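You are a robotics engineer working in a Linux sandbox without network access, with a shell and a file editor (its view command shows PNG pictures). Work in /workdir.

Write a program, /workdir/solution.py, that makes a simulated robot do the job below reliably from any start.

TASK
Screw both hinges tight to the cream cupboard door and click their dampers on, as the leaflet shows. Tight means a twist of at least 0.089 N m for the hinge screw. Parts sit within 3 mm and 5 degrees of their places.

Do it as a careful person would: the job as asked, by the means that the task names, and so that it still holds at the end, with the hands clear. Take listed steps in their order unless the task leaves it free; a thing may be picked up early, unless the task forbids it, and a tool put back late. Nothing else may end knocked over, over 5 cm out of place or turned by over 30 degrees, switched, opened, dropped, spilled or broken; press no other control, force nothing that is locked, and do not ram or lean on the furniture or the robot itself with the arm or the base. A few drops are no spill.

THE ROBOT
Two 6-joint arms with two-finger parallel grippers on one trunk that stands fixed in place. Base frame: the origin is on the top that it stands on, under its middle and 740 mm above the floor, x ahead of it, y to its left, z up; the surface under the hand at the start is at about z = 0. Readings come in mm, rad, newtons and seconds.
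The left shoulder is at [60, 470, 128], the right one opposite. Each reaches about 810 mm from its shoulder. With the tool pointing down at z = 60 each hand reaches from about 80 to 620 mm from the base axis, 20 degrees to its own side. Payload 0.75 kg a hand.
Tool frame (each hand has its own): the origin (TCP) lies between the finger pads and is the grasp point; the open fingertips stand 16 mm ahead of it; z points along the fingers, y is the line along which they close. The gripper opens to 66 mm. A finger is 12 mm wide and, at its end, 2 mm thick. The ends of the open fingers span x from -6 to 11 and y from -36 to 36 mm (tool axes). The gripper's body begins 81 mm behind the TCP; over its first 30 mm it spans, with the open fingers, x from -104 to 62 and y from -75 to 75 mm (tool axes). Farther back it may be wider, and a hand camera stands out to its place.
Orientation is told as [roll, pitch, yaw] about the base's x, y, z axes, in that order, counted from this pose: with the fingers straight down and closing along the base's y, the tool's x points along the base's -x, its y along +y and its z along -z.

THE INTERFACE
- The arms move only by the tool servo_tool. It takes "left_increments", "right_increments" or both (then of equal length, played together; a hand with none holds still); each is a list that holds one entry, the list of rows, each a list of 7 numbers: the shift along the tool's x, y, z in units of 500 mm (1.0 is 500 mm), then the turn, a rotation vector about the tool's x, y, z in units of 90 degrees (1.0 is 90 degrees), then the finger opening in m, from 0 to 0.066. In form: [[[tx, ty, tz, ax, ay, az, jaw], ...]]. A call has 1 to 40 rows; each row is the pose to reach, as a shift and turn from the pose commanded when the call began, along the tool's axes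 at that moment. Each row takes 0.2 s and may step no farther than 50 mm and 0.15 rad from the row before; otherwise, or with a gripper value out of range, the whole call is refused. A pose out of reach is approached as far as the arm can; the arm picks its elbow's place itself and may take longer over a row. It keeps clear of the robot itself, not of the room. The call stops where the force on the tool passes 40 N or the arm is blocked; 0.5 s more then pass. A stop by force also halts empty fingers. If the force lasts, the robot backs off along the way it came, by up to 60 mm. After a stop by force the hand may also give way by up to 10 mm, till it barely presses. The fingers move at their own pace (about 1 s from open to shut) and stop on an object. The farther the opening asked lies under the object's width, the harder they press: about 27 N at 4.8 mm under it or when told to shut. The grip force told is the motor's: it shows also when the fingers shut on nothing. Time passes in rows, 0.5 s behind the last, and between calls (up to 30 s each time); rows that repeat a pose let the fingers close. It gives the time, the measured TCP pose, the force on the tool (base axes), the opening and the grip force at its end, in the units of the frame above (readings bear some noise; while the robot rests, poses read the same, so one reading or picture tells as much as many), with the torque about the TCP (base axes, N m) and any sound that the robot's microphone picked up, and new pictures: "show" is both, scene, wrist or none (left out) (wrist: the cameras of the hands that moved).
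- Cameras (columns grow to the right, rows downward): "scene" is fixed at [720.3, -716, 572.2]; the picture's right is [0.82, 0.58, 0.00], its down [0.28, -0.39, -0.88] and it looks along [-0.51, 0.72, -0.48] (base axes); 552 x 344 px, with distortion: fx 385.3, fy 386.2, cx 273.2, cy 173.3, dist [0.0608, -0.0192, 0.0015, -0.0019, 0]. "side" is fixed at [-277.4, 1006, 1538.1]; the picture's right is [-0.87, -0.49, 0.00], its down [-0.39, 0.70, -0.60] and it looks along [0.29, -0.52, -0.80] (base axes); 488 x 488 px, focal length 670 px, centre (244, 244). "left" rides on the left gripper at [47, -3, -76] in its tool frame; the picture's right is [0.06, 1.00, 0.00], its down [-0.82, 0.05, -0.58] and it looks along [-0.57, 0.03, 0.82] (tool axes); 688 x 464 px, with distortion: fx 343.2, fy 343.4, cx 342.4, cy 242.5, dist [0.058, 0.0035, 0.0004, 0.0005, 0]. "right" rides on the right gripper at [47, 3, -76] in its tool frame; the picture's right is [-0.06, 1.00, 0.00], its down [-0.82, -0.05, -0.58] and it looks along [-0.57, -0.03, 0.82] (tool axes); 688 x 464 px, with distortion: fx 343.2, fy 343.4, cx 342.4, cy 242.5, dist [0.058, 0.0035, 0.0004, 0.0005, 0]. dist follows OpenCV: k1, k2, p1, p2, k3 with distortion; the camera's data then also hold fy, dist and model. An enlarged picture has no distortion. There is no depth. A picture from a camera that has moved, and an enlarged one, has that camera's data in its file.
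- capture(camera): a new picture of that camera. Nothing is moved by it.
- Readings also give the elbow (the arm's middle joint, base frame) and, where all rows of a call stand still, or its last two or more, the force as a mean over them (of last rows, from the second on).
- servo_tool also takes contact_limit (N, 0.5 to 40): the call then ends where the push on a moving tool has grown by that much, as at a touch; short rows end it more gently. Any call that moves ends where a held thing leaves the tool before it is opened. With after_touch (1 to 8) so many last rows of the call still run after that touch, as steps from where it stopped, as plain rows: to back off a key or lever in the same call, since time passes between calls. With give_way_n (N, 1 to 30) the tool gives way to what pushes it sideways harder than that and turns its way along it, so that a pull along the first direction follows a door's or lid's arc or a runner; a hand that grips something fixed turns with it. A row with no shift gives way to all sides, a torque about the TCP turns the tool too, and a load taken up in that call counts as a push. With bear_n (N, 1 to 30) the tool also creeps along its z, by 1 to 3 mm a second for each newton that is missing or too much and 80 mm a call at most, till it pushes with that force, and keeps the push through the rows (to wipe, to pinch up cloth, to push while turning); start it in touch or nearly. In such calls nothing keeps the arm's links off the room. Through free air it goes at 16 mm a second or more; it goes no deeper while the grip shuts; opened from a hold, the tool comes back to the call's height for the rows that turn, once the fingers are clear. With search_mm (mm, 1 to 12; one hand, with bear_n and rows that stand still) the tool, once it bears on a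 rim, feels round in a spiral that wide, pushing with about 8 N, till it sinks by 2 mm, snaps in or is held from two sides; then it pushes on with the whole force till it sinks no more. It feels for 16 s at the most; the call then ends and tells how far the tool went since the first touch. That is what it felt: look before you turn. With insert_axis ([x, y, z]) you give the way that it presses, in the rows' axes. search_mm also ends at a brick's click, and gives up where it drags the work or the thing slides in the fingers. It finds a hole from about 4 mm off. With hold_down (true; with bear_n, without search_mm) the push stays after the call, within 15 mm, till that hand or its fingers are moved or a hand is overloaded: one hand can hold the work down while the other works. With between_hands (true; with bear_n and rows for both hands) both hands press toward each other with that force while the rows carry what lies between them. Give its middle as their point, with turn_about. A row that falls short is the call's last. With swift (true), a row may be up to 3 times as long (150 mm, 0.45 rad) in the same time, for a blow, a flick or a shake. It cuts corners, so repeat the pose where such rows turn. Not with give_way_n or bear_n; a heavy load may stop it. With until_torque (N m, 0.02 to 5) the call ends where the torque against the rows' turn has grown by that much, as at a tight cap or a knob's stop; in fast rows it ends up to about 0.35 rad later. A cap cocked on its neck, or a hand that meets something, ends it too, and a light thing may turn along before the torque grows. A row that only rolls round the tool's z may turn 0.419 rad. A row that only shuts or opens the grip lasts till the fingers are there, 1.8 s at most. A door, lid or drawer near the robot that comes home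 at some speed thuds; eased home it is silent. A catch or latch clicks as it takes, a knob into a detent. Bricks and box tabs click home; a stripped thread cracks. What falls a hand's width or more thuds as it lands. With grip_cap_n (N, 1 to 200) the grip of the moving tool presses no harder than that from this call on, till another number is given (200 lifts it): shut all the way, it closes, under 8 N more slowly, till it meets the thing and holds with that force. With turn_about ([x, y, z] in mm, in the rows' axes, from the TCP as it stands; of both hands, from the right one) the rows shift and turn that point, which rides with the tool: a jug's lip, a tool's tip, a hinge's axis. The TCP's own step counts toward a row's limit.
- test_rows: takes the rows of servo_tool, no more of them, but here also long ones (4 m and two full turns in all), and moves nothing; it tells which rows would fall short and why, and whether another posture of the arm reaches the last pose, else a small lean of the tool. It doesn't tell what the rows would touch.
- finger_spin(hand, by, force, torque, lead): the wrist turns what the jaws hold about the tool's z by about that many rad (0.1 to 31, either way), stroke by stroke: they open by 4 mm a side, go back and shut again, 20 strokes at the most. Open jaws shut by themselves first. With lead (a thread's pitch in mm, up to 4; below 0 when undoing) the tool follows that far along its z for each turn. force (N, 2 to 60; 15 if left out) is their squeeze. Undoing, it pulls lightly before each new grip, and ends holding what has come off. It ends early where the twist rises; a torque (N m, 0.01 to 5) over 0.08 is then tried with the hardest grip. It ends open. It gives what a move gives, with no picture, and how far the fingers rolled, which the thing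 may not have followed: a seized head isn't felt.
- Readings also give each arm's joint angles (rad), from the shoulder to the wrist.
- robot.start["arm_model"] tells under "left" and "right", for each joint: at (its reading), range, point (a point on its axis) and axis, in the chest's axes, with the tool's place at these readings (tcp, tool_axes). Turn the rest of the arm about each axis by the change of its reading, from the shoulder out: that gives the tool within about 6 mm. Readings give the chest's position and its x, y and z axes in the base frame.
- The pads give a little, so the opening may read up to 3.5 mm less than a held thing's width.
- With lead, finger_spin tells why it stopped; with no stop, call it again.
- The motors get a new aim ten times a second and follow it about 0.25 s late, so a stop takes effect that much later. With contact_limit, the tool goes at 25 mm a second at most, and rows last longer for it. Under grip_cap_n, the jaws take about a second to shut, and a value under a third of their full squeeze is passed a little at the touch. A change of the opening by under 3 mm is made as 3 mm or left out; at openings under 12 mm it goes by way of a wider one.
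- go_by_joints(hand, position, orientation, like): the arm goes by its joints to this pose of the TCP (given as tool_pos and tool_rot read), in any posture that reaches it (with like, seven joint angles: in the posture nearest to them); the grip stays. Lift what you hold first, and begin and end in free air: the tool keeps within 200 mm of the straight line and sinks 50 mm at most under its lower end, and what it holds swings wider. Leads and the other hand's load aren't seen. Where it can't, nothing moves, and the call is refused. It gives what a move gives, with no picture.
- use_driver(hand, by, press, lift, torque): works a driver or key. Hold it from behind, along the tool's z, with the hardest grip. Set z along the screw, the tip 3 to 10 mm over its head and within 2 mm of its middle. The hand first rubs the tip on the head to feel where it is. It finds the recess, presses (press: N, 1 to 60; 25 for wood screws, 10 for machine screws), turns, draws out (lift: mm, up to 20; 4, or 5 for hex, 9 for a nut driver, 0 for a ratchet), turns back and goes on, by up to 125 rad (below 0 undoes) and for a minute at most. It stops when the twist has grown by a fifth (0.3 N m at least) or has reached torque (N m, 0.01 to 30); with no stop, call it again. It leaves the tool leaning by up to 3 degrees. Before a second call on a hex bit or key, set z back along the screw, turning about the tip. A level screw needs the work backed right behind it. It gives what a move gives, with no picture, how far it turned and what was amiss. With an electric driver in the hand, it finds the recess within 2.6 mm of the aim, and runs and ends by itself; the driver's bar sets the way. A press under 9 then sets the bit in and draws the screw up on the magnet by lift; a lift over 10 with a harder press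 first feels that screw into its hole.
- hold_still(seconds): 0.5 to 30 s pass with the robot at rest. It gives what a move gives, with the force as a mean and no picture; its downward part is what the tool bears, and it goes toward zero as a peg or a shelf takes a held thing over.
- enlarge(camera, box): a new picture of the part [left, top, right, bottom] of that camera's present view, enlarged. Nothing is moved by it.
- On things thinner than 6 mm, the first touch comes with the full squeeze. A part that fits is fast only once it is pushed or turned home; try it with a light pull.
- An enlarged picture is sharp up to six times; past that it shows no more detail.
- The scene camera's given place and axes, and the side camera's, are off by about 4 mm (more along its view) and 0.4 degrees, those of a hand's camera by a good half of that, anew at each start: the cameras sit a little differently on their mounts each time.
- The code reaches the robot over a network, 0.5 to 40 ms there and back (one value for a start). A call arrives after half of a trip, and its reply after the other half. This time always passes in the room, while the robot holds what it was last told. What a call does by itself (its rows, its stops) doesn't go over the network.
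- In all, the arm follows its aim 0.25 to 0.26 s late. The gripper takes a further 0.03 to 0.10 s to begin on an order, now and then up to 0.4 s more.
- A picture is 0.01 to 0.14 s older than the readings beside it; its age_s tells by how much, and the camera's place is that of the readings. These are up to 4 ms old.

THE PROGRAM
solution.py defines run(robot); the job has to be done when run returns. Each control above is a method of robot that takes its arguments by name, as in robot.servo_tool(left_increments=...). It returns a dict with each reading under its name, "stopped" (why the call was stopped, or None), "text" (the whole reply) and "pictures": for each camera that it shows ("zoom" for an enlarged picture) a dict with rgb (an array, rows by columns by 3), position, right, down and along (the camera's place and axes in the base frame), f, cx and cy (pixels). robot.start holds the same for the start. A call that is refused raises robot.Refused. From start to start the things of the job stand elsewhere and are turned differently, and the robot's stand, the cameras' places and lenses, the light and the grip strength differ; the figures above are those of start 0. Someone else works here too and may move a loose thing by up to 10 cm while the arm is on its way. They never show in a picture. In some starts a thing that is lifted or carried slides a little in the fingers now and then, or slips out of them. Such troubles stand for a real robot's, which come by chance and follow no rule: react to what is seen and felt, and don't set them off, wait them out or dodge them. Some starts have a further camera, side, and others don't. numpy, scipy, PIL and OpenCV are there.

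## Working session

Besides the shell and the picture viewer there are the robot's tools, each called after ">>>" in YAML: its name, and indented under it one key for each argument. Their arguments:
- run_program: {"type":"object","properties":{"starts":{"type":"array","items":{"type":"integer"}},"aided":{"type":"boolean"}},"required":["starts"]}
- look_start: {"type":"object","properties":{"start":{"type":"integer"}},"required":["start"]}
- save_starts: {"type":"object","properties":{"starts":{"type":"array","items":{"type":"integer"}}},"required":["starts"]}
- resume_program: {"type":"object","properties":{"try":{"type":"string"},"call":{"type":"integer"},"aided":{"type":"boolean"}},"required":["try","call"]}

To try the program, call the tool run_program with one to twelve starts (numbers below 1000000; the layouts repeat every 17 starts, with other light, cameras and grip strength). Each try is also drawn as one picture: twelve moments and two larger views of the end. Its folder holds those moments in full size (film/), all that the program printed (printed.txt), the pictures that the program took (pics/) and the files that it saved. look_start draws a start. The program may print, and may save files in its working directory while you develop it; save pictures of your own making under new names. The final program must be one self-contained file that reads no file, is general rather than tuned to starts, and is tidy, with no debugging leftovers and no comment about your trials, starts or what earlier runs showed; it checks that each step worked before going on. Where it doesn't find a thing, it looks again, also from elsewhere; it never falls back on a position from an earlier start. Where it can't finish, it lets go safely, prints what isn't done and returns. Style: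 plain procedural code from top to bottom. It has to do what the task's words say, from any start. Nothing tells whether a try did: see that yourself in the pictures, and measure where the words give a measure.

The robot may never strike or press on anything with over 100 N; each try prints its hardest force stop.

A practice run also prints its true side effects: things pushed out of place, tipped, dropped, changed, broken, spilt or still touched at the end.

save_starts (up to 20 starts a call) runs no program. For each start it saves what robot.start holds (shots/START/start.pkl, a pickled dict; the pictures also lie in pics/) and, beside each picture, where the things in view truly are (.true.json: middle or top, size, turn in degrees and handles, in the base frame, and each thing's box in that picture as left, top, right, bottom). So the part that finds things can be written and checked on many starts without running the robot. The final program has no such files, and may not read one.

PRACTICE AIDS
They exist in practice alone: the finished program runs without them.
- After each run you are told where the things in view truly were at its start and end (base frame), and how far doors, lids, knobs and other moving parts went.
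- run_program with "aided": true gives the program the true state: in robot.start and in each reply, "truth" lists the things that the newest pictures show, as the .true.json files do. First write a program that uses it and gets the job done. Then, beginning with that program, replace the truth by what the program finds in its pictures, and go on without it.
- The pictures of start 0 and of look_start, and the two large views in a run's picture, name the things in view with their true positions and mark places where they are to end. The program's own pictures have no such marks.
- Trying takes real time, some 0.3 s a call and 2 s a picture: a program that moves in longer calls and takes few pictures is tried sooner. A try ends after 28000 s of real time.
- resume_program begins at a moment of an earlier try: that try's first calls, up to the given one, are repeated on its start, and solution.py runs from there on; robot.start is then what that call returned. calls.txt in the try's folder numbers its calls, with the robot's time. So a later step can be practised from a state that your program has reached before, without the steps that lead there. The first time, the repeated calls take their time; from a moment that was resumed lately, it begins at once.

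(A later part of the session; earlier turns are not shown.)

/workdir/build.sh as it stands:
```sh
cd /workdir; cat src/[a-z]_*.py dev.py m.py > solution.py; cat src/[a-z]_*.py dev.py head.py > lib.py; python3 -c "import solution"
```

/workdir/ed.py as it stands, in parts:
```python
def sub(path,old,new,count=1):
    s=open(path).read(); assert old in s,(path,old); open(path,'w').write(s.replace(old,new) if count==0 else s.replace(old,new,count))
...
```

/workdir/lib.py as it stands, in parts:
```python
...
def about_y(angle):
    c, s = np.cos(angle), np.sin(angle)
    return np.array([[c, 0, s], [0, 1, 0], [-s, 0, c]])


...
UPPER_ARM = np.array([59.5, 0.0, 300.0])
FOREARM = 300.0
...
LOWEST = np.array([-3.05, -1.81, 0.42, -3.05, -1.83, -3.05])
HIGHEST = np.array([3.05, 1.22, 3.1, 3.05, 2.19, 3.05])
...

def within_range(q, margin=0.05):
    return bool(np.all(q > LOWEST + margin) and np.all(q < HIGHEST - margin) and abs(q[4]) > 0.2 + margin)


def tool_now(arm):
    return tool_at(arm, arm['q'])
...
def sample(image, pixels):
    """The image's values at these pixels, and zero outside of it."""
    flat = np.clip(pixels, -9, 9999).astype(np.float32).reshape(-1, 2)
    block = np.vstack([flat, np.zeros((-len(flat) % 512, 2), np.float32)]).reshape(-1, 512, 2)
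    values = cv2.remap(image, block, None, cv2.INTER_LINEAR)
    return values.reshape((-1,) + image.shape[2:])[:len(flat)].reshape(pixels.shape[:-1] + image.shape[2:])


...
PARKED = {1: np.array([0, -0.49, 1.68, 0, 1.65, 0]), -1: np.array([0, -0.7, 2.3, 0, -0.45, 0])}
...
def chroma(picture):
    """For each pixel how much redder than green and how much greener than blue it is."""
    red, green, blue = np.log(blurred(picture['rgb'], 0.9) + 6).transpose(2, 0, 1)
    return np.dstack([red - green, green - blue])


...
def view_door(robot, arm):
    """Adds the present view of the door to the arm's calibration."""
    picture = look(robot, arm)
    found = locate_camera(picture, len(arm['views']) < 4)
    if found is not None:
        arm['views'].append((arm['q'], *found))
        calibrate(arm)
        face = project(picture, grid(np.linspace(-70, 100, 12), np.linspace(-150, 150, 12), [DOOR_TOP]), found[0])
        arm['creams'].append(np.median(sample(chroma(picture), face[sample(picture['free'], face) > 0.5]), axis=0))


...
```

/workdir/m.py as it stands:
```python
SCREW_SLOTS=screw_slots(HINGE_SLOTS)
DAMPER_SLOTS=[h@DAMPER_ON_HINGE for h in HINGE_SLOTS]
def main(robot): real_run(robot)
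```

View /workdir/runs/060_start307/pics/101_right.png

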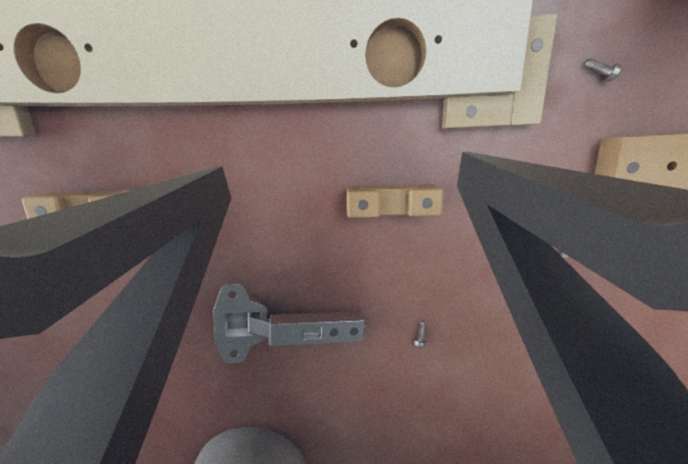

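```bash
cd /workdir; cat src/d_parts.py; cat ed.py
```

```text
# ---------------------------------------------------------------- the shapes of the parts

HINGE_ARM_TOP = 16.0
SOCKET = -49.7
DAMPER_TOP = 17.1
SCREW_LENGTH = 15.0
HEAD_HEIGHT = 4.0
THREAD_PITCH = 0.8
BLOCK_TOP = 70.0
DRIVER_TIP = np.array([0, 0, -144.0])       # from where its handle is gripped
STANDING = 150.0        # the height of that point while the driver stands in the tool block


def flat_edges(parts):
    points, normals = (np.vstack(column) for column in zip(*parts))
    return points, normals, np.cross(normals, UP)


def hinge_edges():
    """The edges of a hinge's upper faces. Its origin is on the flange over the cup; its arm runs along -x."""
    half = [(19.4, 11.7), (14, 28.5), (12.5, 31), (10, 32), (1.5, 32), (-1, 30.7), (-2.2, 28.3), (-5.8, 19),
            (-15.6, 14.2), (-17.3, 12.5)]
    flange = outline([(x, -y) for x, y in half[::-1]] + half, 0, 3.0)
    pocket = outline(rectangle(-13.2, 12.2, -9.5, 9.5), 0, 3.0)
    parts = [(points[points[:, 0] > limit], normals[points[:, 0] > limit])
             for (points, normals), limit in ((flange, -17), (pocket, -6))]
    parts += [outline(rectangle(-88.3, -20.3, -8.4, 8.4), HINGE_ARM_TOP, 3.0),
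              outline(rectangle(SOCKET - 7.2, SOCKET + 7.2, -4.5, 4.5), HINGE_ARM_TOP, 3.0)]
    parts += [ring(place, 3.05, 14) for place in SCREW_PLACES]
    parts += [ring([x, 0, HINGE_ARM_TOP], 3.4, 14) for x in (-66, -81)]
    return flat_edges(parts)


HINGE_EDGES = hinge_edges()


def hinge_model(eye):
    """The edges of the hinge that its own arm does not hide from an eye in its frame."""
    points = HINGE_EDGES[0]
    seen = np.ones(len(points), bool)
    for height in (2.0, 9.0, HINGE_ARM_TOP):
        passing = points + (eye - points) * (height / max(eye[2], 30.0))
        seen &= (points[:, 2] > 1) | (passing[:, 0] > -17) | (abs(passing[:, 1]) > 9.5)
    return [column[seen] for column in HINGE_EDGES]


def silhouette(solids, eye, spacing):
    """The outline, as an eye sees it, of convex solids that are each given by their corner points."""
    view = (solids[0].mean(0) - eye) / norm(solids[0].mean(0) - eye)
    right = np.cross(view, np.eye(3)[abs(view).argmin()])
    axes = np.array([right, np.cross(view, right)]) / norm(right)

    def flat(points):
        return ((points - eye) @ axes.T / ((points - eye) @ view)[:, None] * 1000).astype(np.float32)

    hulls = [solid[cv2.convexHull(flat(solid), returnPoints=False).ravel()] for solid in solids]
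    edges = []
    for hull in hulls:
        sides = np.roll(hull, -1, 0) - hull
        ends = np.cumsum(norm(sides, axis=1))
        marks = np.arange(spacing / 2, ends[-1], spacing)
        side = np.searchsorted(ends, marks)
        tangents = sides[side] / norm(sides[side], axis=1)[:, None]
        points = hull[side] + sides[side] - tangents * (ends[side] - marks)[:, None]
        others = [flat(other) for other in hulls if other is not hull]
        clear = [all(cv2.pointPolygonTest(other, tuple(point.tolist()), True) < -1 for other in others)
                 for point in flat(points)]
        edges.append(np.c_[points, np.cross(tangents, view), tangents][clear])
    return np.hsplit(np.vstack(edges), 3)


def turned_solid(profile):
    return np.vstack([ring([0, 0, z], radius, 16)[0] for z, radius in profile])


def box_solid(x, y, z0, z1, rounding=0.0):
    """The corner points of a box with rounded edges that stands round the z axis."""
    ball = grid(*[[-1, 0, 1]] * 3)
    ball = ball[norm(ball, axis=1) > 0]
    corners = grid([rounding - x, x - rounding], [rounding - y, y - rounding], [z0 + rounding, z1 - rounding])
    return (corners[:, None] + rounding * ball / norm(ball, axis=1)[:, None]).reshape(-1, 3)


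HEAD_SOLID = turned_solid([(0, 4.5), (2.7, 4.5), (3.6, 4.0), (HEAD_HEIGHT, 3.2)])
SCREW_SOLIDS = [HEAD_SOLID, turned_solid([(0, 2.35), (1.5 - SCREW_LENGTH, 2.35), (-SCREW_LENGTH, 1.65)])]
DAMPER_SOLIDS = [box_solid(21, 11.4, 7, DAMPER_TOP, 1.6), box_solid(18, 11.4, 0, 9, 0.3),
                 turned_solid([(19, 4), (33, 4), (34, 3)]) @ about_y(np.pi / 2).T + [0, 0, 12.3]]
BIT_SOLIDS = [turned_solid([(0, 0.9), (6.5, 2.9), (23.5, 2.9)]), turned_solid([(23.5, 3.4), (60, 3.4)])]
HANDLE_SOLID = box_solid(21, 21, -34, 76, 6)


def screw_model(eye):
    """A screw's outline. Its origin is under its head, and its tip points along -z."""
    return silhouette(SCREW_SOLIDS, eye, 0.7)


def started_model(eye):
    """What shows of a screw that stands in its hole."""
    edges = screw_model(eye)
    return [column[edges[0][:, 2] > -8] for column in edges]


def shank_model(eye):
    """What shows of a screw below the fingers that hold it."""
    edges = screw_model(eye)
    return [column[edges[0][:, 2] < -3] for column in edges]


def screw_hole_model(_eye):
    """The rim of a screw's hole in the flange of a hinge."""
    return flat_edges([ring([0, 0, 0], 3.2, 36)])


def block_hole_model(_eye):
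    """The rim of the driver's hole in the tool block."""
    return flat_edges([ring([0, 0, 0], 5.7, 40)])


def head_model(eye):
    return silhouette([HEAD_SOLID], eye, 0.5)


def damper_model(eye):
    """A damper's outline. Its origin is under the middle of its body, and its plunger points along x."""
    return silhouette(DAMPER_SOLIDS, eye, 1.5)


def handle_model(eye):
    """The outline of the electric driver's handle, about the point where it is gripped; z runs up its shaft."""
    edges = silhouette([HANDLE_SOLID], eye, 2.5)
    return [column[edges[0][:, 2] > -26] for column in edges]


def bit_model(eye, length=26):
    """The outline of the driver's bit. Its origin is at its point."""
    edges = silhouette(BIT_SOLIDS, eye, 0.7)
    return [column[edges[0][:, 2] < length] for column in edges]


def point_model(eye):
    return bit_model(eye, 12)


def shaft_model(eye, middle=32, reach=24):
    """The two sides of the driver's shaft, along a stretch of it."""
    edges = silhouette([turned_solid([(middle - 2 * reach, 3.1), (middle + 2 * reach, 3.1)])], eye, 0.8)
    return [column[abs(edges[0][:, 2] - middle) < reach] for column in edges]


def beyond_point_model(eye):
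    """Where the sides of the shaft would show if it went on past its point."""
    return shaft_model(eye, -3, 6)


# ---------------------------------------------------------------- fitting shapes to pictures


def contrast(picture, sigma):
    """The picture's colours on a logarithmic scale with hue stressed, and its roughness if it has one."""
    red, green, blue = np.log(blurred(picture['rgb'], sigma) + 12).transpose(2, 0, 1)
    colours = np.dstack([green, 2.5 * (red - green), 1.5 * (green - blue)])
    return np.dstack([0.25 * colours, blurred(picture['rough'], sigma)]) if 'rough' in picture else colours


def roughened(picture, place):
    """Adds a map of what is not smooth in the picture. A thread at this place shows whole in it, however it shines."""
    scale, image = picture['f'] / norm(place - picture['pose'][:3, 3]), contrast(picture, 1.0)
    slopes = sum(cv2.Sobel(image, cv2.CV_32F, *order, scale=0.125) ** 2 for order in ((1, 0), (0, 1)))
    slope = blurred(np.sqrt(slopes @ [1, 0.3, 0.3]), 0.08 * scale)
    rough = slope ** 4 / (slope ** 4 + max(3 * np.median(slope), 0.1 / scale) ** 4)
    brush = cv2.getStructuringElement(cv2.MORPH_ELLIPSE, (int(0.7 * scale) | 1,) * 2)
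    return dict(picture, rough=cv2.erode(cv2.morphologyEx(rough, cv2.MORPH_CLOSE, brush), brush))


def green_only(picture):
    """The picture with all that is green in white, and all else in black."""
    red, green, blue = np.log(blurred(picture['rgb'], 0.8) + 8).transpose(2, 0, 1)
    greenness = np.clip(np.minimum(green - red - 0.12, 2 * (green - blue) + 0.05) / 0.25, 0, 1)
    return dict(picture, rgb=np.dstack([40 * np.exp(1.5 * greenness)] * 3))


def edge_pixels(picture, model, frame):
    """The model's edge points in its own frame, their pixels and their normals in the picture."""
    local, normals, tangents = model(apply(inverse(frame), picture['pose'][:3, 3]))
    return (local, *edge_normals(picture, apply(frame, local), normals @ frame[:3, :3].T, tangents @ frame[:3, :3].T))


def fit_edges(picture, model, frame, spread, reaches, axes):
    """Moves a frame till its model's edges lie on those in the picture.

    spread tells how far the frame may be off along and about the given axes; reaches are in mm.
    Returns the frame and the share of the edges in view that were found.
    """
    image, change, share = contrast(picture, 1.0), np.zeros(6), 0.0

    def moved(values):
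        return nudged(frame, ((values * spread).reshape(2, 3) @ axes.T).ravel())

    for reach in reaches:
        local, pixels, across = edge_pixels(picture, model, moved(change))
        scale = picture['f'] / np.mean((apply(moved(change), local) - picture['pose'][:3, 3]) @ picture['pose'][:3, 2])
        span = max(reach * scale, 2.0)
        offsets = np.linspace(-span, span, int(4 * span) + 1)
        line = pixels[:, None] + offsets[:, None] * across[:, None]
        step = norm(sample(image, line + 1.2 * across[:, None]) - sample(image, line - 1.2 * across[:, None]), axis=-1)
        offset, strength = peaks(np.minimum(step, 0.15 + 0.3 * step) * (1 - 0.5 * (offsets / span) ** 2), offsets)
        visible = sample(picture['free'], line[:, [0, -1]]).min(1) > 0.9
        good = visible & (strength > 0.04) & (abs(offset) < 0.9 * span)
        if good.sum() < 12:
            return frame, 0.0
        seen = pixels + offset[:, None] * across

        def errors(values):
            return ((project(picture, apply(moved(values), local[good])) - seen[good]) * across[good]).sum(1) / scale

        def cost(values):
            miss = errors(values) / (reach / 4)
            return np.r_[np.sign(miss) * np.sqrt(np.log1p(miss ** 2)), values]

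        change = least_squares(cost, change, max_nfev=10).x
        share = np.sum(abs(errors(change)) < 0.6 * span / scale) / visible.sum()
    return moved(change), share


def edge_maps(picture, shrink):
    """How clear an edge the shrunk picture has at each pixel, for eight directions of its normal."""
    image = contrast(picture, max(0.6, 0.6 * shrink))
    image = cv2.resize(image, None, fx=1 / shrink, fy=1 / shrink, interpolation=cv2.INTER_AREA)
    free = cv2.resize(picture['free'].astype(np.float32), image.shape[1::-1], interpolation=cv2.INTER_AREA)
    dx, dy = (cv2.Sobel(image, cv2.CV_32F, *order, scale=0.125) for order in ((1, 0), (0, 1)))
    slopes = np.array([norm(dx * np.cos(a) + dy * np.sin(a), axis=-1) for a in np.arange(8) * np.pi / 8])
    clear = np.maximum(slopes - 1.5 * np.roll(slopes, 4, 0), 0)
    return clear / (clear + 0.03) * free


def search(picture, model, frames, radius, step, lying):
    """Slides each frame's model about the picture by up to radius mm. Gives a score and a frame for each.

    A frame that is lying keeps its height; any other keeps its distance from the camera.
    """
    eye, along = picture['pose'][:3, 3], picture['pose'][:3, 2]
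    middle = model(apply(inverse(frames[0]), eye))[0].mean(0)
    scale = picture['f'] / max((apply(frames[0], middle) - eye) @ along, 30)
    shrink = max(1.0, step * scale)
    half = int(radius * scale / shrink) + 1
    maps = np.pad(edge_maps(picture, shrink), ((0, 0), (half, half), (half, half)))
    size, results = 2 * half + 1, []
    for frame in frames:
        local, pixels, across = edge_pixels(picture, model, frame)
        ways = np.round(np.arctan2(across[:, 1], across[:, 0]) * 8 / np.pi).astype(int) % 8
        total = np.zeros((size, size), np.float32)
        for (x, y), way in zip(np.round((pixels + 0.5) / shrink - 0.5).astype(int), ways):
            if 0 <= y <= maps.shape[1] - size and 0 <= x <= maps.shape[2] - size:
                total += maps[way, y:y + size, x:x + size]
        offset = (np.array(np.unravel_index(total.argmax(), total.shape))[::-1] - half) * shrink
        centre = apply(frame, middle)
        pixel = project(picture, centre) + offset
        found = on_plane(picture, pixel, centre[2]) if lying else eye + rays(picture, pixel) * ((centre - eye) @ along)
        in_view = max(sample(picture['free'], pixels + offset).sum(), 0.6 * len(local))
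        results.append((total.max() / in_view, shifted(frame, found[0] - centre)))
    return results


def best_fit(picture, model, frames, radius, step, spread, axes, lying):
    """How well the model fits the picture near one of the frames at best, and its pose there."""
    fits = []
    for _, frame in sorted(search(picture, model, frames, radius, step, lying), key=lambda result: -result[0])[:3]:
        frame, share = fit_edges(picture, model, frame, np.array(spread), step * np.array([3.0, 1.6, 0.9, 0.6]), axes)
        fits.append((share * search(picture, model, [frame], 0, step, lying)[0][0], frame))
    return max(fits, key=lambda fit: fit[0])


def match(picture, model, frames, radius, step, spread, axes=np.eye(3), lying=False):
    """The pose near one of the frames at which the model shows in the picture, or None. step is its grain, in mm."""
    if picture is None:
        return None
    quality, frame = best_fit(picture, model, frames, radius, step, spread, axes, lying)
    return frame if quality > 0.36 else None


def register(picture, arm, model, frame, radius, step):
    """Shifts the arm's calibration and its picture till a thing that is known to be at this pose shows there."""
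    found = match(picture, model, [frame], radius, step, [1, 1, 1, 0, 0, 0])
    if found is not None:
        sight, error = direction((frame - picture['pose'])[:3, 3]), (found - frame)[:3, 3]
        arm['base'] = shifted(arm['base'], sight * (error @ sight) - error)
        picture['pose'] = camera_now(arm)
    return found is not None


def placed_by_two_views(first, frame, second, again, length):
    """The pose of a rod that shows at a frame in one picture, moved along the lines of sight to fit a second one."""
    eye, other_eye = first['pose'][:3, 3], second['pose'][:3, 3]
    across = np.cross(again[:3, 2], again[:3, 3] - other_eye)
    start, end = (eye + sight * (across @ (other_eye - eye)) / (across @ sight)
                  for sight in apply(frame, [[0, 0, 0], [0, 0, length]]) - eye)
    return aligned(start, (end - start) / length, frame)


def sub(path,old,new,count=1):
    s=open(path).read(); assert old in s,(path,old); open(path,'w').write(s.replace(old,new) if count==0 else s.replace(old,new,count))
def between(path,a,b,new):
    s=open(path).read(); i=s.index(a); j=s.index(b,i) if b else len(s); open(path,'w').write(s[:i]+new+s[j:])
A,B,C,D,R,F,G,H,I,Z=['src/%s.py'%n for n in 'a_geometry b_motion c_door d_parts e_room f_survey g_find h_handle i_driver z_run'.split()]
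```

```bash
cd /workdir; python3 - <<'E'
from ed import *
sub(A,'''def within_range(q, margin=0.05):
    return bool(np.all(q > LOWEST + margin) and np.all(q < HIGHEST - margin) and abs(q[4]) > 0.2 + margin)
''','''def within_range(q, margin=0.05):
    """Whether the joints keep off their stops, with the wrist neither straight nor over the shoulder."""
    ahead = about_y(q[1])[0] @ UPPER_ARM + FOREARM * np.sin(q[1] + q[2])
    return np.all(q > LOWEST + margin) and np.all(q < HIGHEST - margin) and abs(q[4]) > 0.2 + margin and ahead > 60
''')
sub(C,"np.zeros((-len(flat) % 512, 2), np.float32)","np.zeros((512 - len(flat) % 512, 2), np.float32)")
sub(F,"""        arm['creams'].append(np.median(sample(chroma(picture), face[sample(picture['free'], face) > 0.5]), axis=0))
""","""        arm['creams'] += list(sample(chroma(picture), face[sample(picture['free'], face) > 0.5]))
""")
E
sh build.sh; python3 lint.py 120 v; python3 - <<'E'
from lib import *
print(sample(np.zeros((9,9,2),np.float32),np.zeros((0,2))).shape, sample(np.zeros((9,9),np.float32),np.zeros((0,2))).shape, within_range(PARKED[1]),within_range(PARKED[-1]),within_range(np.array([0,-.9,1.68,0,1.6,0])))
E
grep -n "within_range" src/*.py | wc -l; cat t6.py | head -40
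```

```text
unused top ['run']
twice set()
unused in screw_hole_model {'_eye'}
unused in block_hole_model {'_eye'}
long 0
(0, 2) (0,) True True False
10
import pickle,sys,re,glob,numpy as np
for run in sorted(glob.glob('runs/%s_*'%sys.argv[1])):
    L=pickle.load(open(run+'/log.pkl','rb')); T=open(run+'/trace.txt').read()
    last={}
    for n,nm,k,r in L:
        for t in r.get('truth') or []:
            if t['name']=='hinge screw' and t['centre'][2]<16 and abs(t['centre'][0]-336)<4 and t['centre'][2]>12: last[round(t['centre'][1]/8)]=t['centre']
    heard=[str(r['heard']) for n,nm,k,r in L if r.get('heard')]
    ys=sorted(c[1] for c in last.values()); ys=[y for i,y in enumerate(ys) if i==0 or y-ys[i-1]>10]
    c=lambda p:len(re.findall(p,T))
    print(run[5:],'seated',len(ys),'click',sum('click' in h for h in heard),'snap',sum('snap' in h for h in heard),'thud',sum('thud' in h for h in heard),
      '| pickF',c(r'pick \w \w+ False'),'startF',c(r'start_screw \w False'),'hingeF',c(r'fit_hinge \w False'),'dampF',c(r'click_damper_on \w False'),'driveF',c('drive_screw False'),'bitF',c('locate_bit False'),'travF',c('FAILED'),'STOP',c('STOP'),'lay',c('lay_down'),'layNone',c('lay_down None'),'surv',c('survey_again')-1)
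```

>>> run_program:
  starts: [304,305,307,321,322,329,330,331,332,333,334,335]
  aided: true

```text
start 304: the program ran to its end; ended at 1496 s after 679 calls; force stops 1, the hardest at 40 N; side effects: none; picture: runs/063_start304/film.png
truly, at the start (base frame, mm): cup hinge middle [407.0, 282.0, 11.0], turned -87.0 degrees; cup hinge middle [283.0, 406.0, 15.0], turned -41.0 degrees; hinge damper middle [534.0, 288.0, 9.0], turned -148.0 degrees; hinge screw middle [319.0, -503.0, 3.0], turned -95.0 degrees; hinge screw middle [220.0, -352.0, 3.0], turned -105.0 degrees; hinge damper middle [98.0, 88.0, 9.0], turned 158.0 degrees; hinge screw middle [198.0, -255.0, 3.0], turned -162.0 degrees; hinge screw middle [283.0, -136.0, 3.0], turned -112.0 degrees; cupboard door middle [430.0, -20.0, 9.0], turned -90.0 degrees; electric cross screwdriver middle [490.0, -330.0, 159.0], turned -120.0 degrees; way bar (green end pushed in: it drives in; red: o middle [486.0, -327.0, 108.0], slid to 5.0 (shut -5.0, open 5.0); cross screwdriver middle [449.0, -403.0, 101.0], turned -120.0 degrees; electric cross screwdriver shaft middle [491.0, -330.0, 55.0], turned to 0.0 degrees (shut 0.0, open 360.0); leaflet middle [701.0, 6.0, 133.0], turned -91.0 degrees; tool block middle [470.0, -367.0, 35.0], turned -120.0 degrees
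truly, at the end (base frame, mm): cup hinge middle [295.0, 80.0, 22.0], turned -90.0 degrees; cup hinge middle [295.0, -121.0, 22.0], turned -91.0 degrees; hinge damper middle [286.0, 80.0, 40.0], turned -90.0 degrees; hinge screw middle [336.0, -145.0, 14.0], turned -20.0 degrees; hinge damper middle [286.0, -120.0, 40.0], turned -90.0 degrees; hinge screw middle [336.0, -97.0, 14.0], turned -113.0 degrees; hinge screw middle [335.0, 103.0, 14.0], turned 166.0 degrees; cross screwdriver middle [449.0, -403.0, 101.0], turned -120.0 degrees; electric cross screwdriver middle [490.0, -327.0, 159.0], turned -124.0 degrees; way bar (green end pushed in: it drives in; red: o middle [486.0, -326.0, 108.0], slid to 5.0 (shut -5.0, open 5.0); tool block middle [470.0, -367.0, 35.0], turned -120.0 degrees; electric cross screwdriver shaft middle [491.0, -330.0, 55.0], turned to -9150.9 degrees (shut 0.0, open 360.0); cupboard door middle [430.0, -20.0, 9.0], turned -90.0 degrees
truly, parts that move: way bar (green end pushed in: it drives in; red: o slides from -5 (shut) to 5 (open) mm: 5 at the start, 5 to 5 on the way, 5 at the end; electric cross screwdriver shaft turns from 0 (shut) to 360 (open) degrees: 0 at the start, -9150.9 to 0 on the way, -9150.9 at the end
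cal@116 hinges@210 screws@470 driven@610 dampers@678 Both hinges are screwed tight and both dampers are on.

start 305: the program ran to its end; ended at 1614 s after 704 calls; force stops 0; side effects: none; picture: runs/063_start305/film.png
truly, at the start (base frame, mm): cup hinge middle [238.0, 321.0, 15.0], turned 79.0 degrees; cup hinge middle [419.0, 385.0, 11.0], turned -116.0 degrees; hinge damper middle [505.0, 218.0, 9.0], turned 7.0 degrees; hinge screw middle [166.0, -133.0, 3.0], turned -178.0 degrees; hinge screw middle [145.0, -90.0, 3.0], turned -113.0 degrees; hinge damper middle [127.0, 76.0, 9.0], turned 87.0 degrees; hinge screw middle [285.0, -199.0, 9.0], turned -177.0 degrees; hinge screw middle [227.0, -191.0, 3.0], turned 43.0 degrees; electric cross screwdriver middle [382.0, -319.0, 159.0], turned -81.0 degrees; way bar (green end pushed in: it drives in; red: o middle [377.0, -320.0, 108.0], slid to 5.0 (shut -5.0, open 5.0); cupboard door middle [430.0, -20.0, 9.0], turned -90.0 degrees; electric cross screwdriver shaft middle [383.0, -320.0, 55.0], turned to 0.0 degrees (shut 0.0, open 360.0); cross screwdriver middle [395.0, -402.0, 101.0], turned -81.0 degrees; tool block middle [389.0, -362.0, 35.0], turned -81.0 degrees; leaflet middle [696.0, -27.0, 133.0], turned -90.0 degrees
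truly, at the end (base frame, mm): cup hinge middle [294.0, 80.0, 22.0], turned -90.0 degrees; cup hinge middle [294.0, -120.0, 22.0], turned -90.0 degrees; hinge damper middle [286.0, -120.0, 40.0], turned -90.0 degrees; hinge screw middle [336.0, 56.0, 14.0], turned 1.0 degrees; hinge screw middle [336.0, -144.0, 14.0], turned -13.0 degrees; hinge damper middle [286.0, 80.0, 40.0], turned -90.0 degrees; hinge screw middle [336.0, 104.0, 14.0], turned 128.0 degrees; hinge screw middle [336.0, -96.0, 14.0], turned 99.0 degrees; cross screwdriver middle [395.0, -402.0, 101.0], turned -81.0 degrees; electric cross screwdriver middle [380.0, -318.0, 159.0], turned -81.0 degrees; way bar (green end pushed in: it drives in; red: o middle [376.0, -319.0, 108.0], slid to 5.0 (shut -5.0, open 5.0); electric cross screwdriver shaft middle [382.0, -319.0, 55.0], turned to -8979.3 degrees (shut 0.0, open 360.0); tool block middle [389.0, -362.0, 35.0], turned -81.0 degrees; cupboard door middle [430.0, -20.0, 9.0], turned -90.0 degrees
truly, parts that move: way bar (green end pushed in: it drives in; red: o slides from -5 (shut) to 5 (open) mm: 5 at the start, 5 to 5 on the way, 5 at the end; electric cross screwdriver shaft turns from 0 (shut) to 360 (open) degrees: 0 at the start, -8979.4 to 0 on the way, -8979.3 at the end
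cal@121 hinges@189 screws@492 driven@634 dampers@703 Both hinges are screwed tight and both dampers are on.

start 307: the program ran to its end; ended at 1300 s after 582 calls; force stops 0; side effects: none; picture: runs/063_start307/film.png
truly, at the start (base frame, mm): cup hinge middle [264.0, 358.0, 15.0], turned -117.0 degrees; cup hinge middle [152.0, -45.0, 11.0], turned -5.0 degrees; hinge damper middle [560.0, 271.0, 9.0], turned 54.0 degrees; hinge screw middle [192.0, -305.0, 3.0], turned -22.0 degrees; hinge screw middle [318.0, -244.0, 3.0], turned 6.0 degrees; hinge damper middle [388.0, 436.0, 9.0], turned -35.0 degrees; hinge screw middle [207.0, -244.0, 3.0], turned -126.0 degrees; hinge screw middle [137.0, -145.0, 3.0], turned -65.0 degrees; electric cross screwdriver middle [386.0, -332.0, 159.0], turned -96.0 degrees; way bar (green end pushed in: it drives in; red: o middle [382.0, -332.0, 108.0], slid to 5.0 (shut -5.0, open 5.0); electric cross screwdriver shaft middle [387.0, -333.0, 55.0], turned to 0.0 degrees (shut 0.0, open 360.0); cupboard door middle [430.0, -20.0, 9.0], turned -90.0 degrees; cross screwdriver middle [379.0, -416.0, 101.0], turned -96.0 degrees; tool block middle [383.0, -375.0, 35.0], turned -96.0 degrees; leaflet middle [701.0, -7.0, 133.0], turned -90.0 degrees
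truly, at the end (base frame, mm): cup hinge middle [295.0, -121.0, 22.0], turned -90.0 degrees; cup hinge middle [295.0, 79.0, 22.0], turned -90.0 degrees; hinge damper middle [286.0, -121.0, 40.0], turned -90.0 degrees; hinge screw middle [336.0, -97.0, 14.0], turned -55.0 degrees; hinge screw middle [336.0, 103.0, 14.0], turned 93.0 degrees; hinge damper middle [287.0, 79.0, 40.0], turned -90.0 degrees; hinge screw middle [336.0, -145.0, 14.0], turned 43.0 degrees; hinge screw middle [336.0, 55.0, 14.0], turned -157.0 degrees; electric cross screwdriver middle [384.0, -335.0, 159.0], turned -103.0 degrees; cross screwdriver middle [379.0, -416.0, 101.0], turned -96.0 degrees; way bar (green end pushed in: it drives in; red: o middle [381.0, -333.0, 108.0], slid to 5.0 (shut -5.0, open 5.0); electric cross screwdriver shaft middle [387.0, -333.0, 55.0], turned to -8867.6 degrees (shut 0.0, open 360.0); tool block middle [383.0, -375.0, 35.0], turned -96.0 degrees; cupboard door middle [431.0, -21.0, 9.0], turned -90.0 degrees
truly, parts that move: way bar (green end pushed in: it drives in; red: o slides from -5 (shut) to 5 (open) mm: 5 at the start, 5 to 5 on the way, 5 at the end; electric cross screwdriver shaft turns from 0 (shut) to 360 (open) degrees: 0 at the start, -8867.6 to 0 on the way, -8867.6 at the end
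cal@114 hinges@171 screws@369 driven@507 dampers@579 Both hinges are screwed tight and both dampers are on.

start 321: the program ran to its end; ended at 1326 s after 635 calls; force stops 0; side effects: none; picture: runs/063_start321/film.png
truly, at the start (base frame, mm): cup hinge middle [407.0, 282.0, 11.0], turned -87.0 degrees; cup hinge middle [283.0, 406.0, 15.0], turned -41.0 degrees; hinge damper middle [534.0, 288.0, 9.0], turned -148.0 degrees; hinge screw middle [319.0, -503.0, 3.0], turned -95.0 degrees; hinge screw middle [220.0, -352.0, 3.0], turned -105.0 degrees; hinge damper middle [98.0, 88.0, 9.0], turned 158.0 degrees; hinge screw middle [198.0, -255.0, 3.0], turned -162.0 degrees; hinge screw middle [283.0, -136.0, 3.0], turned -112.0 degrees; electric cross screwdriver middle [490.0, -330.0, 159.0], turned -120.0 degrees; cupboard door middle [430.0, -20.0, 9.0], turned -90.0 degrees; way bar (green end pushed in: it drives in; red: o middle [486.0, -327.0, 108.0], slid to 5.0 (shut -5.0, open 5.0); cross screwdriver middle [449.0, -403.0, 101.0], turned -120.0 degrees; tool block middle [470.0, -367.0, 35.0], turned -120.0 degrees; leaflet middle [701.0, 6.0, 133.0], turned -91.0 degrees
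truly, at the end (base frame, mm): cup hinge middle [294.0, 80.0, 22.0], turned -90.0 degrees; cup hinge middle [294.0, -120.0, 22.0], turned -90.0 degrees; hinge damper middle [286.0, 80.0, 40.0], turned -90.0 degrees; hinge screw middle [335.0, -145.0, 14.0], turned -57.0 degrees; hinge screw middle [335.0, 55.0, 14.0], turned -161.0 degrees; hinge damper middle [286.0, -120.0, 40.0], turned -90.0 degrees; hinge screw middle [335.0, -97.0, 14.0], turned -46.0 degrees; hinge screw middle [335.0, 103.0, 14.0], turned 77.0 degrees; cross screwdriver middle [449.0, -403.0, 101.0], turned -120.0 degrees; electric cross screwdriver middle [493.0, -332.0, 159.0], turned -116.0 degrees; way bar (green end pushed in: it drives in; red: o middle [487.0, -329.0, 109.0], slid to 5.0 (shut -5.0, open 5.0); tool block middle [470.0, -367.0, 35.0], turned -120.0 degrees; electric cross screwdriver shaft middle [491.0, -331.0, 55.0], turned to -8992.9 degrees (shut 0.0, open 360.0); cupboard door middle [430.0, -20.0, 9.0], turned -90.0 degrees
truly, parts that move: way bar (green end pushed in: it drives in; red: o slides from -5 (shut) to 5 (open) mm: 5 at the start, 5 to 5 on the way, 5 at the end; electric cross screwdriver shaft turns from 0 (shut) to 360 (open) degrees: 0 at the start, -8992.9 to 0 on the way, -8992.9 at the end
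cal@116 hinges@210 screws@445 driven@581 dampers@634 Both hinges are screwed tight and both dampers are on.

start 322: the program ran to its end; ended at 1890 s after 860 calls; force stops 0; side effects: none; picture: runs/063_start322/film.png
truly, at the start (base frame, mm): cup hinge middle [238.0, 321.0, 15.0], turned 79.0 degrees; cup hinge middle [419.0, 385.0, 11.0], turned -116.0 degrees; hinge damper middle [505.0, 218.0, 9.0], turned 7.0 degrees; hinge damper middle [127.0, 76.0, 9.0], turned 87.0 degrees; hinge screw middle [285.0, -199.0, 9.0], turned -177.0 degrees; cupboard door middle [430.0, -20.0, 9.0], turned -90.0 degrees; electric cross screwdriver middle [380.0, -317.0, 159.0], turned -99.0 degrees; way bar (green end pushed in: it drives in; red: o middle [376.0, -318.0, 108.0], slid to 5.0 (shut -5.0, open 5.0); electric cross screwdriver shaft middle [383.0, -319.0, 55.0], turned to 0.0 degrees (shut 0.0, open 360.0); tool block middle [389.0, -362.0, 35.0], turned -81.0 degrees; cross screwdriver middle [397.0, -402.0, 101.0], turned -81.0 degrees; leaflet middle [696.0, -27.0, 133.0], turned -90.0 degrees
truly, at the end (base frame, mm): cup hinge middle [295.0, -120.0, 22.0], turned -90.0 degrees; cup hinge middle [295.0, 80.0, 22.0], turned -90.0 degrees; hinge damper middle [287.0, -120.0, 40.0], turned -90.0 degrees; hinge damper middle [286.0, 80.0, 40.0], turned -90.0 degrees; hinge screw middle [336.0, 104.0, 14.0], turned -61.0 degrees; cross screwdriver middle [397.0, -402.0, 101.0], turned -81.0 degrees; electric cross screwdriver middle [385.0, -317.0, 159.0], turned -92.0 degrees; way bar (green end pushed in: it drives in; red: o middle [379.0, -318.0, 109.0], slid to 5.0 (shut -5.0, open 5.0); electric cross screwdriver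 shaft middle [382.0, -319.0, 55.0], turned to -9155.2 degrees (shut 0.0, open 360.0); tool block middle [389.0, -362.0, 35.0], turned -81.0 degrees; cupboard door middle [430.0, -20.0, 9.0], turned -90.0 degrees
truly, parts that move: way bar (green end pushed in: it drives in; red: o slides from -5 (shut) to 5 (open) mm: 5 at the start, 5 to 5 on the way, 5 at the end; electric cross screwdriver shaft turns from 0 (shut) to 360 (open) degrees: 0 at the start, -9155.2 to 0 on the way, -9155.2 at the end
cal@123 hinges@200 screws@624 driven@777 dampers@859 Both hinges are screwed tight and both dampers are on.

start 329: the program ran to its end; ended at 1525 s after 692 calls; force stops 0; side effects: none; picture: runs/063_start329/film.png
truly, at the start (base frame, mm): cup hinge middle [524.0, 346.0, 11.0], turned -81.0 degrees; cup hinge middle [234.0, 77.0, 11.0], turned 119.0 degrees; hinge damper middle [221.0, 215.0, 9.0], turned 54.0 degrees; hinge screw middle [284.0, -38.0, 4.0], turned -102.0 degrees; hinge damper middle [490.0, 447.0, 9.0], turned 102.0 degrees; hinge screw middle [89.0, -168.0, 3.0], turned 180.0 degrees; cupboard door middle [430.0, 30.0, 9.0], turned -90.0 degrees; electric cross screwdriver middle [466.0, -263.0, 159.0], turned -100.0 degrees; way bar (green end pushed in: it drives in; red: o middle [462.0, -262.0, 108.0], slid to 5.0 (shut -5.0, open 5.0); electric cross screwdriver shaft middle [467.0, -264.0, 55.0], turned to 0.0 degrees (shut 0.0, open 360.0); tool block middle [460.0, -306.0, 35.0], turned -100.0 degrees; cross screwdriver middle [452.0, -346.0, 101.0], turned -100.0 degrees; leaflet middle [707.0, 92.0, 133.0], turned -90.0 degrees
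truly, at the end (base frame, mm): cup hinge middle [295.0, -70.0, 22.0], turned -90.0 degrees; cup hinge middle [295.0, 130.0, 22.0], turned -90.0 degrees; hinge damper middle [286.0, 130.0, 40.0], turned -90.0 degrees; hinge screw middle [336.0, -95.0, 14.0], turned -78.0 degrees; hinge screw middle [336.0, 105.0, 14.0], turned -66.0 degrees; hinge damper middle [286.0, -70.0, 40.0], turned -90.0 degrees; hinge screw middle [336.0, 153.0, 14.0], turned -37.0 degrees; cross screwdriver middle [452.0, -346.0, 101.0], turned -100.0 degrees; electric cross screwdriver middle [470.0, -263.0, 159.0], turned -100.0 degrees; way bar (green end pushed in: it drives in; red: o middle [464.0, -262.0, 109.0], slid to 5.0 (shut -5.0, open 5.0); cupboard door middle [430.0, 29.0, 9.0], turned -90.0 degrees; tool block middle [459.0, -306.0, 35.0], turned -100.0 degrees; electric cross screwdriver shaft middle [467.0, -263.0, 55.0], turned to -9259.0 degrees (shut 0.0, open 360.0)
truly, parts that move: way bar (green end pushed in: it drives in; red: o slides from -5 (shut) to 5 (open) mm: 5 at the start, 5 to 5 on the way, 5 at the end; electric cross screwdriver shaft turns from 0 (shut) to 360 (open) degrees: 0 at the start, -9259 to 0 on the way, -9259 at the end
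cal@119 hinges@191 screws@500 driven@640 dampers@691 Both hinges are screwed tight and both dampers are on.

start 330: the program ran to its end; ended at 1522 s after 718 calls; force stops 0; side effects: none; picture: runs/063_start330/film.png
truly, at the start (base frame, mm): cup hinge middle [402.0, 313.0, 11.0], turned 87.0 degrees; cup hinge middle [231.0, 185.0, 11.0], turned 29.0 degrees; hinge damper middle [620.0, 364.0, 9.0], turned 138.0 degrees; hinge screw middle [415.0, -276.0, 3.0], turned -28.0 degrees; hinge damper middle [551.0, 219.0, 9.0], turned -26.0 degrees; hinge screw middle [123.0, -162.0, 3.0], turned -157.0 degrees; cupboard door middle [430.0, -20.0, 9.0], turned -90.0 degrees; electric cross screwdriver middle [504.0, -284.0, 159.0], turned -91.0 degrees; way bar (green end pushed in: it drives in; red: o middle [499.0, -285.0, 108.0], slid to 5.0 (shut -5.0, open 5.0); electric cross screwdriver shaft middle [505.0, -285.0, 55.0], turned to 0.0 degrees (shut 0.0, open 360.0); tool block middle [504.0, -327.0, 35.0], turned -91.0 degrees; cross screwdriver middle [504.0, -369.0, 101.0], turned -91.0 degrees; leaflet middle [696.0, -16.0, 133.0], turned -89.0 degrees
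truly, at the end (base frame, mm): cup hinge middle [295.0, -120.0, 22.0], turned -90.0 degrees; cup hinge middle [294.0, 80.0, 22.0], turned -90.0 degrees; hinge damper middle [286.0, 80.0, 40.0], turned -90.0 degrees; hinge screw middle [335.0, 56.0, 14.0], turned -145.0 degrees; hinge screw middle [336.0, -144.0, 14.0], turned -24.0 degrees; hinge damper middle [286.0, -120.0, 40.0], turned -90.0 degrees; hinge screw middle [335.0, 104.0, 14.0], turned -105.0 degrees; cross screwdriver middle [504.0, -369.0, 101.0], turned -90.0 degrees; electric cross screwdriver middle [502.0, -283.0, 159.0], turned -94.0 degrees; way bar (green end pushed in: it drives in; red: o middle [498.0, -284.0, 108.0], slid to 5.0 (shut -5.0, open 5.0); cupboard door middle [430.0, -20.0, 9.0], turned -90.0 degrees; tool block middle [504.0, -328.0, 35.0], turned -91.0 degrees; electric cross screwdriver shaft middle [504.0, -285.0, 55.0], turned to -8945.7 degrees (shut 0.0, open 360.0)
truly, parts that move: way bar (green end pushed in: it drives in; red: o slides from -5 (shut) to 5 (open) mm: 5 at the start, 5 to 5 on the way, 5 at the end; electric cross screwdriver shaft turns from 0 (shut) to 360 (open) degrees: 0 at the start, -8945.7 to 0 on the way, -8945.7 at the end
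cal@116 hinges@202 screws@500 driven@649 dampers@717 Both hinges are screwed tight and both dampers are on.

start 331: the program ran to its end; ended at 1387 s after 613 calls; force stops 0; side effects: none; picture: runs/063_start331/film.png
truly, at the start (base frame, mm): cup hinge middle [270.0, 455.0, 11.0], turned -154.0 degrees; cup hinge middle [183.0, 222.0, 11.0], turned -106.0 degrees; hinge damper middle [410.0, 414.0, 9.0], turned 142.0 degrees; hinge damper middle [200.0, 60.0, 9.0], turned -13.0 degrees; cupboard door middle [430.0, -20.0, 9.0], turned -90.0 degrees; electric cross screwdriver middle [470.0, -308.0, 159.0], turned -125.0 degrees; way bar (green end pushed in: it drives in; red: o middle [466.0, -306.0, 108.0], slid to 5.0 (shut -5.0, open 5.0); cross screwdriver middle [423.0, -378.0, 101.0], turned -125.0 degrees; tool block middle [446.0, -344.0, 35.0], turned -125.0 degrees; leaflet middle [694.0, -41.0, 133.0], turned -90.0 degrees
truly, at the end (base frame, mm): cup hinge middle [294.0, -121.0, 22.0], turned -90.0 degrees; cup hinge middle [295.0, 79.0, 22.0], turned -90.0 degrees; hinge damper middle [286.0, -121.0, 40.0], turned -90.0 degrees; hinge screw middle [336.0, 55.0, 14.0], turned -155.0 degrees; hinge damper middle [286.0, 79.0, 40.0], turned -90.0 degrees; hinge screw middle [336.0, 103.0, 14.0], turned 160.0 degrees; cross screwdriver middle [422.0, -378.0, 101.0], turned -125.0 degrees; electric cross screwdriver middle [469.0, -307.0, 159.0], turned -130.0 degrees; way bar (green end pushed in: it drives in; red: o middle [466.0, -305.0, 108.0], slid to 5.0 (shut -5.0, open 5.0); tool block middle [446.0, -344.0, 35.0], turned -125.0 degrees; electric cross screwdriver shaft middle [470.0, -309.0, 55.0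], turned to -8955.4 degrees (shut 0.0, open 360.0); cupboard door middle [430.0, -21.0, 9.0], turned -90.0 degrees
truly, parts that move: way bar (green end pushed in: it drives in; red: o slides from -5 (shut) to 5 (open) mm: 5 at the start, 5 to 5 on the way, 5 at the end; electric cross screwdriver shaft turns from 0 (shut) to 360 (open) degrees: 0 at the start, -8955.4 to 0 on the way, -8955.4 at the end
cal@121 hinges@186 screws@376 driven@530 dampers@612 Both hinges are screwed tight and both dampers are on.

start 332: the program ran to its end; ended at 1480 s after 654 calls; force stops 1, the hardest at 52 N; side effects: none; picture: runs/063_start332/film.png
truly, at the start (base frame, mm): cup hinge middle [269.0, 404.0, 11.0], turned 38.0 degrees; cup hinge middle [288.0, 233.0, 15.0], turned -73.0 degrees; hinge damper middle [504.0, 347.0, 9.0], turned 18.0 degrees; hinge damper middle [412.0, 225.0, 9.0], turned 0.0 degrees; hinge screw middle [313.0, -326.0, 3.0], turned -57.0 degrees; hinge screw middle [347.0, -470.0, 3.0], turned -101.0 degrees; cupboard door middle [430.0, -20.0, 9.0], turned -90.0 degrees; electric cross screwdriver middle [412.0, -288.0, 159.0], turned -62.0 degrees; way bar (green end pushed in: it drives in; red: o middle [408.0, -290.0, 108.0], slid to 5.0 (shut -5.0, open 5.0); electric cross screwdriver shaft middle [413.0, -288.0, 55.0], turned to 0.0 degrees (shut 0.0, open 360.0); tool block middle [433.0, -325.0, 35.0], turned -62.0 degrees; cross screwdriver middle [453.0, -361.0, 101.0], turned -62.0 degrees; leaflet middle [692.0, -6.0, 133.0], turned -90.0 degrees
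truly, at the end (base frame, mm): cup hinge middle [295.0, -120.0, 22.0], turned -91.0 degrees; cup hinge middle [295.0, 80.0, 22.0], turned -90.0 degrees; hinge damper middle [286.0, 80.0, 40.0], turned -90.0 degrees; hinge damper middle [286.0, -120.0, 40.0], turned -90.0 degrees; hinge screw middle [336.0, -144.0, 14.0], turned -162.0 degrees; hinge screw middle [336.0, 56.0, 14.0], turned -136.0 degrees; electric cross screwdriver middle [410.0, -291.0, 159.0], turned -74.0 degrees; cross screwdriver middle [452.0, -362.0, 101.0], turned -61.0 degrees; way bar (green end pushed in: it drives in; red: o middle [406.0, -291.0, 108.0], slid to 5.0 (shut -5.0, open 5.0); electric cross screwdriver shaft middle [411.0, -289.0, 55.0], turned to -8937.9 degrees (shut 0.0, open 360.0); tool block middle [432.0, -326.0, 35.0], turned -61.0 degrees; cupboard door middle [430.0, -21.0, 9.0], turned -90.0 degrees
truly, parts that move: way bar (green end pushed in: it drives in; red: o slides from -5 (shut) to 5 (open) mm: 5 at the start, 5 to 5 on the way, 5 at the end; electric cross screwdriver shaft turns from 0 (shut) to 360 (open) degrees: 0 at the start, -8937.9 to 0 on the way, -8937.9 at the end
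cal@119 hinges@189 screws@426 driven@586 dampers@653 Both hinges are screwed tight and both dampers are on.

start 333: the program ran to its end; ended at 1386 s after 637 calls; force stops 0; side effects: none; picture: runs/063_start333/film.png
truly, at the start (base frame, mm): cup hinge middle [611.0, 331.0, 11.0], turned -79.0 degrees; cup hinge middle [182.0, 23.0, 11.0], turned -176.0 degrees; hinge damper middle [323.0, 263.0, 9.0], turned 161.0 degrees; hinge screw middle [315.0, -264.0, 3.0], turned 164.0 degrees; hinge damper middle [420.0, 224.0, 9.0], turned -57.0 degrees; hinge screw middle [194.0, -438.0, 3.0], turned -146.0 degrees; electric cross screwdriver middle [461.0, -321.0, 159.0], turned -124.0 degrees; way bar (green end pushed in: it drives in; red: o middle [457.0, -319.0, 108.0], slid to 5.0 (shut -5.0, open 5.0); cupboard door middle [430.0, -20.0, 9.0], turned -90.0 degrees; electric cross screwdriver shaft middle [462.0, -322.0, 55.0], turned to 0.0 degrees (shut 0.0, open 360.0); cross screwdriver middle [414.0, -391.0, 101.0], turned -125.0 degrees; tool block middle [438.0, -357.0, 35.0], turned -125.0 degrees; leaflet middle [707.0, -17.0, 133.0], turned -90.0 degrees
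truly, at the end (base frame, mm): cup hinge middle [295.0, 79.0, 22.0], turned -91.0 degrees; cup hinge middle [294.0, -121.0, 22.0], turned -90.0 degrees; hinge damper middle [286.0, -121.0, 40.0], turned -90.0 degrees; hinge screw middle [336.0, -97.0, 14.0], turned -80.0 degrees; hinge screw middle [336.0, 103.0, 14.0], turned -70.0 degrees; hinge damper middle [286.0, 79.0, 40.0], turned -90.0 degrees; cross screwdriver middle [414.0, -391.0, 101.0], turned -124.0 degrees; electric cross screwdriver middle [461.0, -320.0, 159.0], turned -127.0 degrees; way bar (green end pushed in: it drives in; red: o middle [457.0, -318.0, 108.0], slid to 5.0 (shut -5.0, open 5.0); tool block middle [438.0, -357.0, 35.0], turned -124.0 degrees; electric cross screwdriver shaft middle [462.0, -322.0, 55.0], turned to -8993.4 degrees (shut 0.0, open 360.0); cupboard door middle [430.0, -21.0, 9.0], turned -90.0 degrees
truly, parts that move: way bar (green end pushed in: it drives in; red: o slides from -5 (shut) to 5 (open) mm: 5 at the start, 5 to 5 on the way, 5 at the end; electric cross screwdriver shaft turns from 0 (shut) to 360 (open) degrees: 0 at the start, -8993.4 to 0 on the way, -8993.4 at the end
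cal@120 hinges@192 screws@435 driven@565 dampers@636 Both hinges are screwed tight and both dampers are on.

start 334: the program ran to its end; ended at 1417 s after 624 calls; force stops 0; side effects: none; picture: runs/063_start334/film.png
truly, at the start (base frame, mm): cup hinge middle [288.0, 452.0, 15.0], turned -13.0 degrees; cup hinge middle [202.0, 34.0, 11.0], turned -102.0 degrees; hinge damper middle [160.0, 130.0, 9.0], turned 73.0 degrees; hinge screw middle [177.0, -87.0, 3.0], turned 152.0 degrees; hinge screw middle [207.0, -152.0, 3.0], turned 177.0 degrees; hinge damper middle [390.0, 413.0, 9.0], turned 106.0 degrees; hinge screw middle [328.0, -209.0, 3.0], turned -20.0 degrees; hinge screw middle [146.0, -38.0, 3.0], turned -88.0 degrees; electric cross screwdriver middle [448.0, -250.0, 159.0], turned -101.0 degrees; way bar (green end pushed in: it drives in; red: o middle [444.0, -249.0, 108.0], slid to 5.0 (shut -5.0, open 5.0); electric cross screwdriver shaft middle [449.0, -250.0, 55.0], turned to 0.0 degrees (shut 0.0, open 360.0); cupboard door middle [430.0, 30.0, 9.0], turned -90.0 degrees; cross screwdriver middle [433.0, -333.0, 101.0], turned -101.0 degrees; tool block middle [441.0, -292.0, 35.0], turned -101.0 degrees; leaflet middle [689.0, 27.0, 133.0], turned -89.0 degrees
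truly, at the end (base frame, mm): cup hinge middle [294.0, -70.0, 22.0], turned -91.0 degrees; cup hinge middle [295.0, 129.0, 22.0], turned -90.0 degrees; hinge damper middle [286.0, 129.0, 40.0], turned -90.0 degrees; hinge screw middle [336.0, 153.0, 14.0], turned 93.0 degrees; hinge screw middle [336.0, -47.0, 14.0], turned 99.0 degrees; hinge damper middle [286.0, -70.0, 40.0], turned -90.0 degrees; hinge screw middle [336.0, 105.0, 14.0], turned -93.0 degrees; hinge screw middle [336.0, -95.0, 14.0], turned 139.0 degrees; cross screwdriver middle [433.0, -333.0, 101.0], turned -101.0 degrees; electric cross screwdriver middle [447.0, -249.0, 159.0], turned -102.0 degrees; way bar (green end pushed in: it drives in; red: o middle [443.0, -249.0, 108.0], slid to 5.0 (shut -5.0, open 5.0); cupboard door middle [430.0, 29.0, 9.0], turned -90.0 degrees; tool block middle [441.0, -292.0, 35.0], turned -101.0 degrees; electric cross screwdriver shaft middle [449.0, -250.0, 55.0], turned to -9164.5 degrees (shut 0.0, open 360.0)
truly, parts that move: way bar (green end pushed in: it drives in; red: o slides from -5 (shut) to 5 (open) mm: 5 at the start, 5 to 5 on the way, 5 at the end; electric cross screwdriver shaft turns from 0 (shut) to 360 (open) degrees: 0 at the start, -9164.5 to 0 on the way, -9164.5 at the end
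cal@125 hinges@175 screws@434 driven@575 dampers@623 Both hinges are screwed tight and both dampers are on.

start 335: the program ran to its end; ended at 1300 s after 595 calls; force stops 0; side effects: none; picture: runs/063_start335/film.png
truly, at the start (base frame, mm): cup hinge middle [277.0, 386.0, 15.0], turned -18.0 degrees; cup hinge middle [412.0, 292.0, 11.0], turned 72.0 degrees; hinge damper middle [171.0, 113.0, 9.0], turned 101.0 degrees; hinge damper middle [637.0, 281.0, 9.0], turned -37.0 degrees; cupboard door middle [430.0, -20.0, 9.0], turned -90.0 degrees; electric cross screwdriver middle [491.0, -315.0, 159.0], turned -108.0 degrees; way bar (green end pushed in: it drives in; red: o middle [486.0, -313.0, 108.0], slid to 5.0 (shut -5.0, open 5.0); cross screwdriver middle [465.0, -395.0, 101.0], turned -108.0 degrees; electric cross screwdriver shaft middle [491.0, -315.0, 55.0], turned to 0.0 degrees (shut 0.0, open 360.0); tool block middle [478.0, -356.0, 35.0], turned -108.0 degrees; leaflet middle [688.0, -48.0, 133.0], turned -91.0 degrees
truly, at the end (base frame, mm): cup hinge middle [295.0, 80.0, 22.0], turned -90.0 degrees; cup hinge middle [294.0, -120.0, 22.0], turned -90.0 degrees; hinge damper middle [286.0, -120.0, 40.0], turned -90.0 degrees; hinge screw middle [336.0, 104.0, 14.0], turned -115.0 degrees; hinge damper middle [286.0, 80.0, 40.0], turned -90.0 degrees; hinge screw middle [335.0, -96.0, 14.0], turned -117.0 degrees; hinge screw middle [335.0, -144.0, 14.0], turned -54.0 degrees; cross screwdriver middle [465.0, -395.0, 101.0], turned -108.0 degrees; electric cross screwdriver middle [492.0, -314.0, 159.0], turned -97.0 degrees; way bar (green end pushed in: it drives in; red: o middle [487.0, -314.0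, 109.0], slid to 5.0 (shut -5.0, open 5.0); tool block middle [478.0, -356.0, 35.0], turned -108.0 degrees; electric cross screwdriver shaft middle [491.0, -315.0, 55.0], turned to -9016.2 degrees (shut 0.0, open 360.0); cupboard door middle [430.0, -20.0, 9.0], turned -90.0 degrees
truly, parts that move: way bar (green end pushed in: it drives in; red: o slides from -5 (shut) to 5 (open) mm: 5 at the start, 5 to 5 on the way, 5 at the end; electric cross screwdriver shaft turns from 0 (shut) to 360 (open) degrees: 0 at the start, -9016.2 to 0 on the way, -9016.2 at the end
cal@116 hinges@206 screws@380 driven@513 dampers@593 Both hinges are screwed tight and both dampers are on.
```

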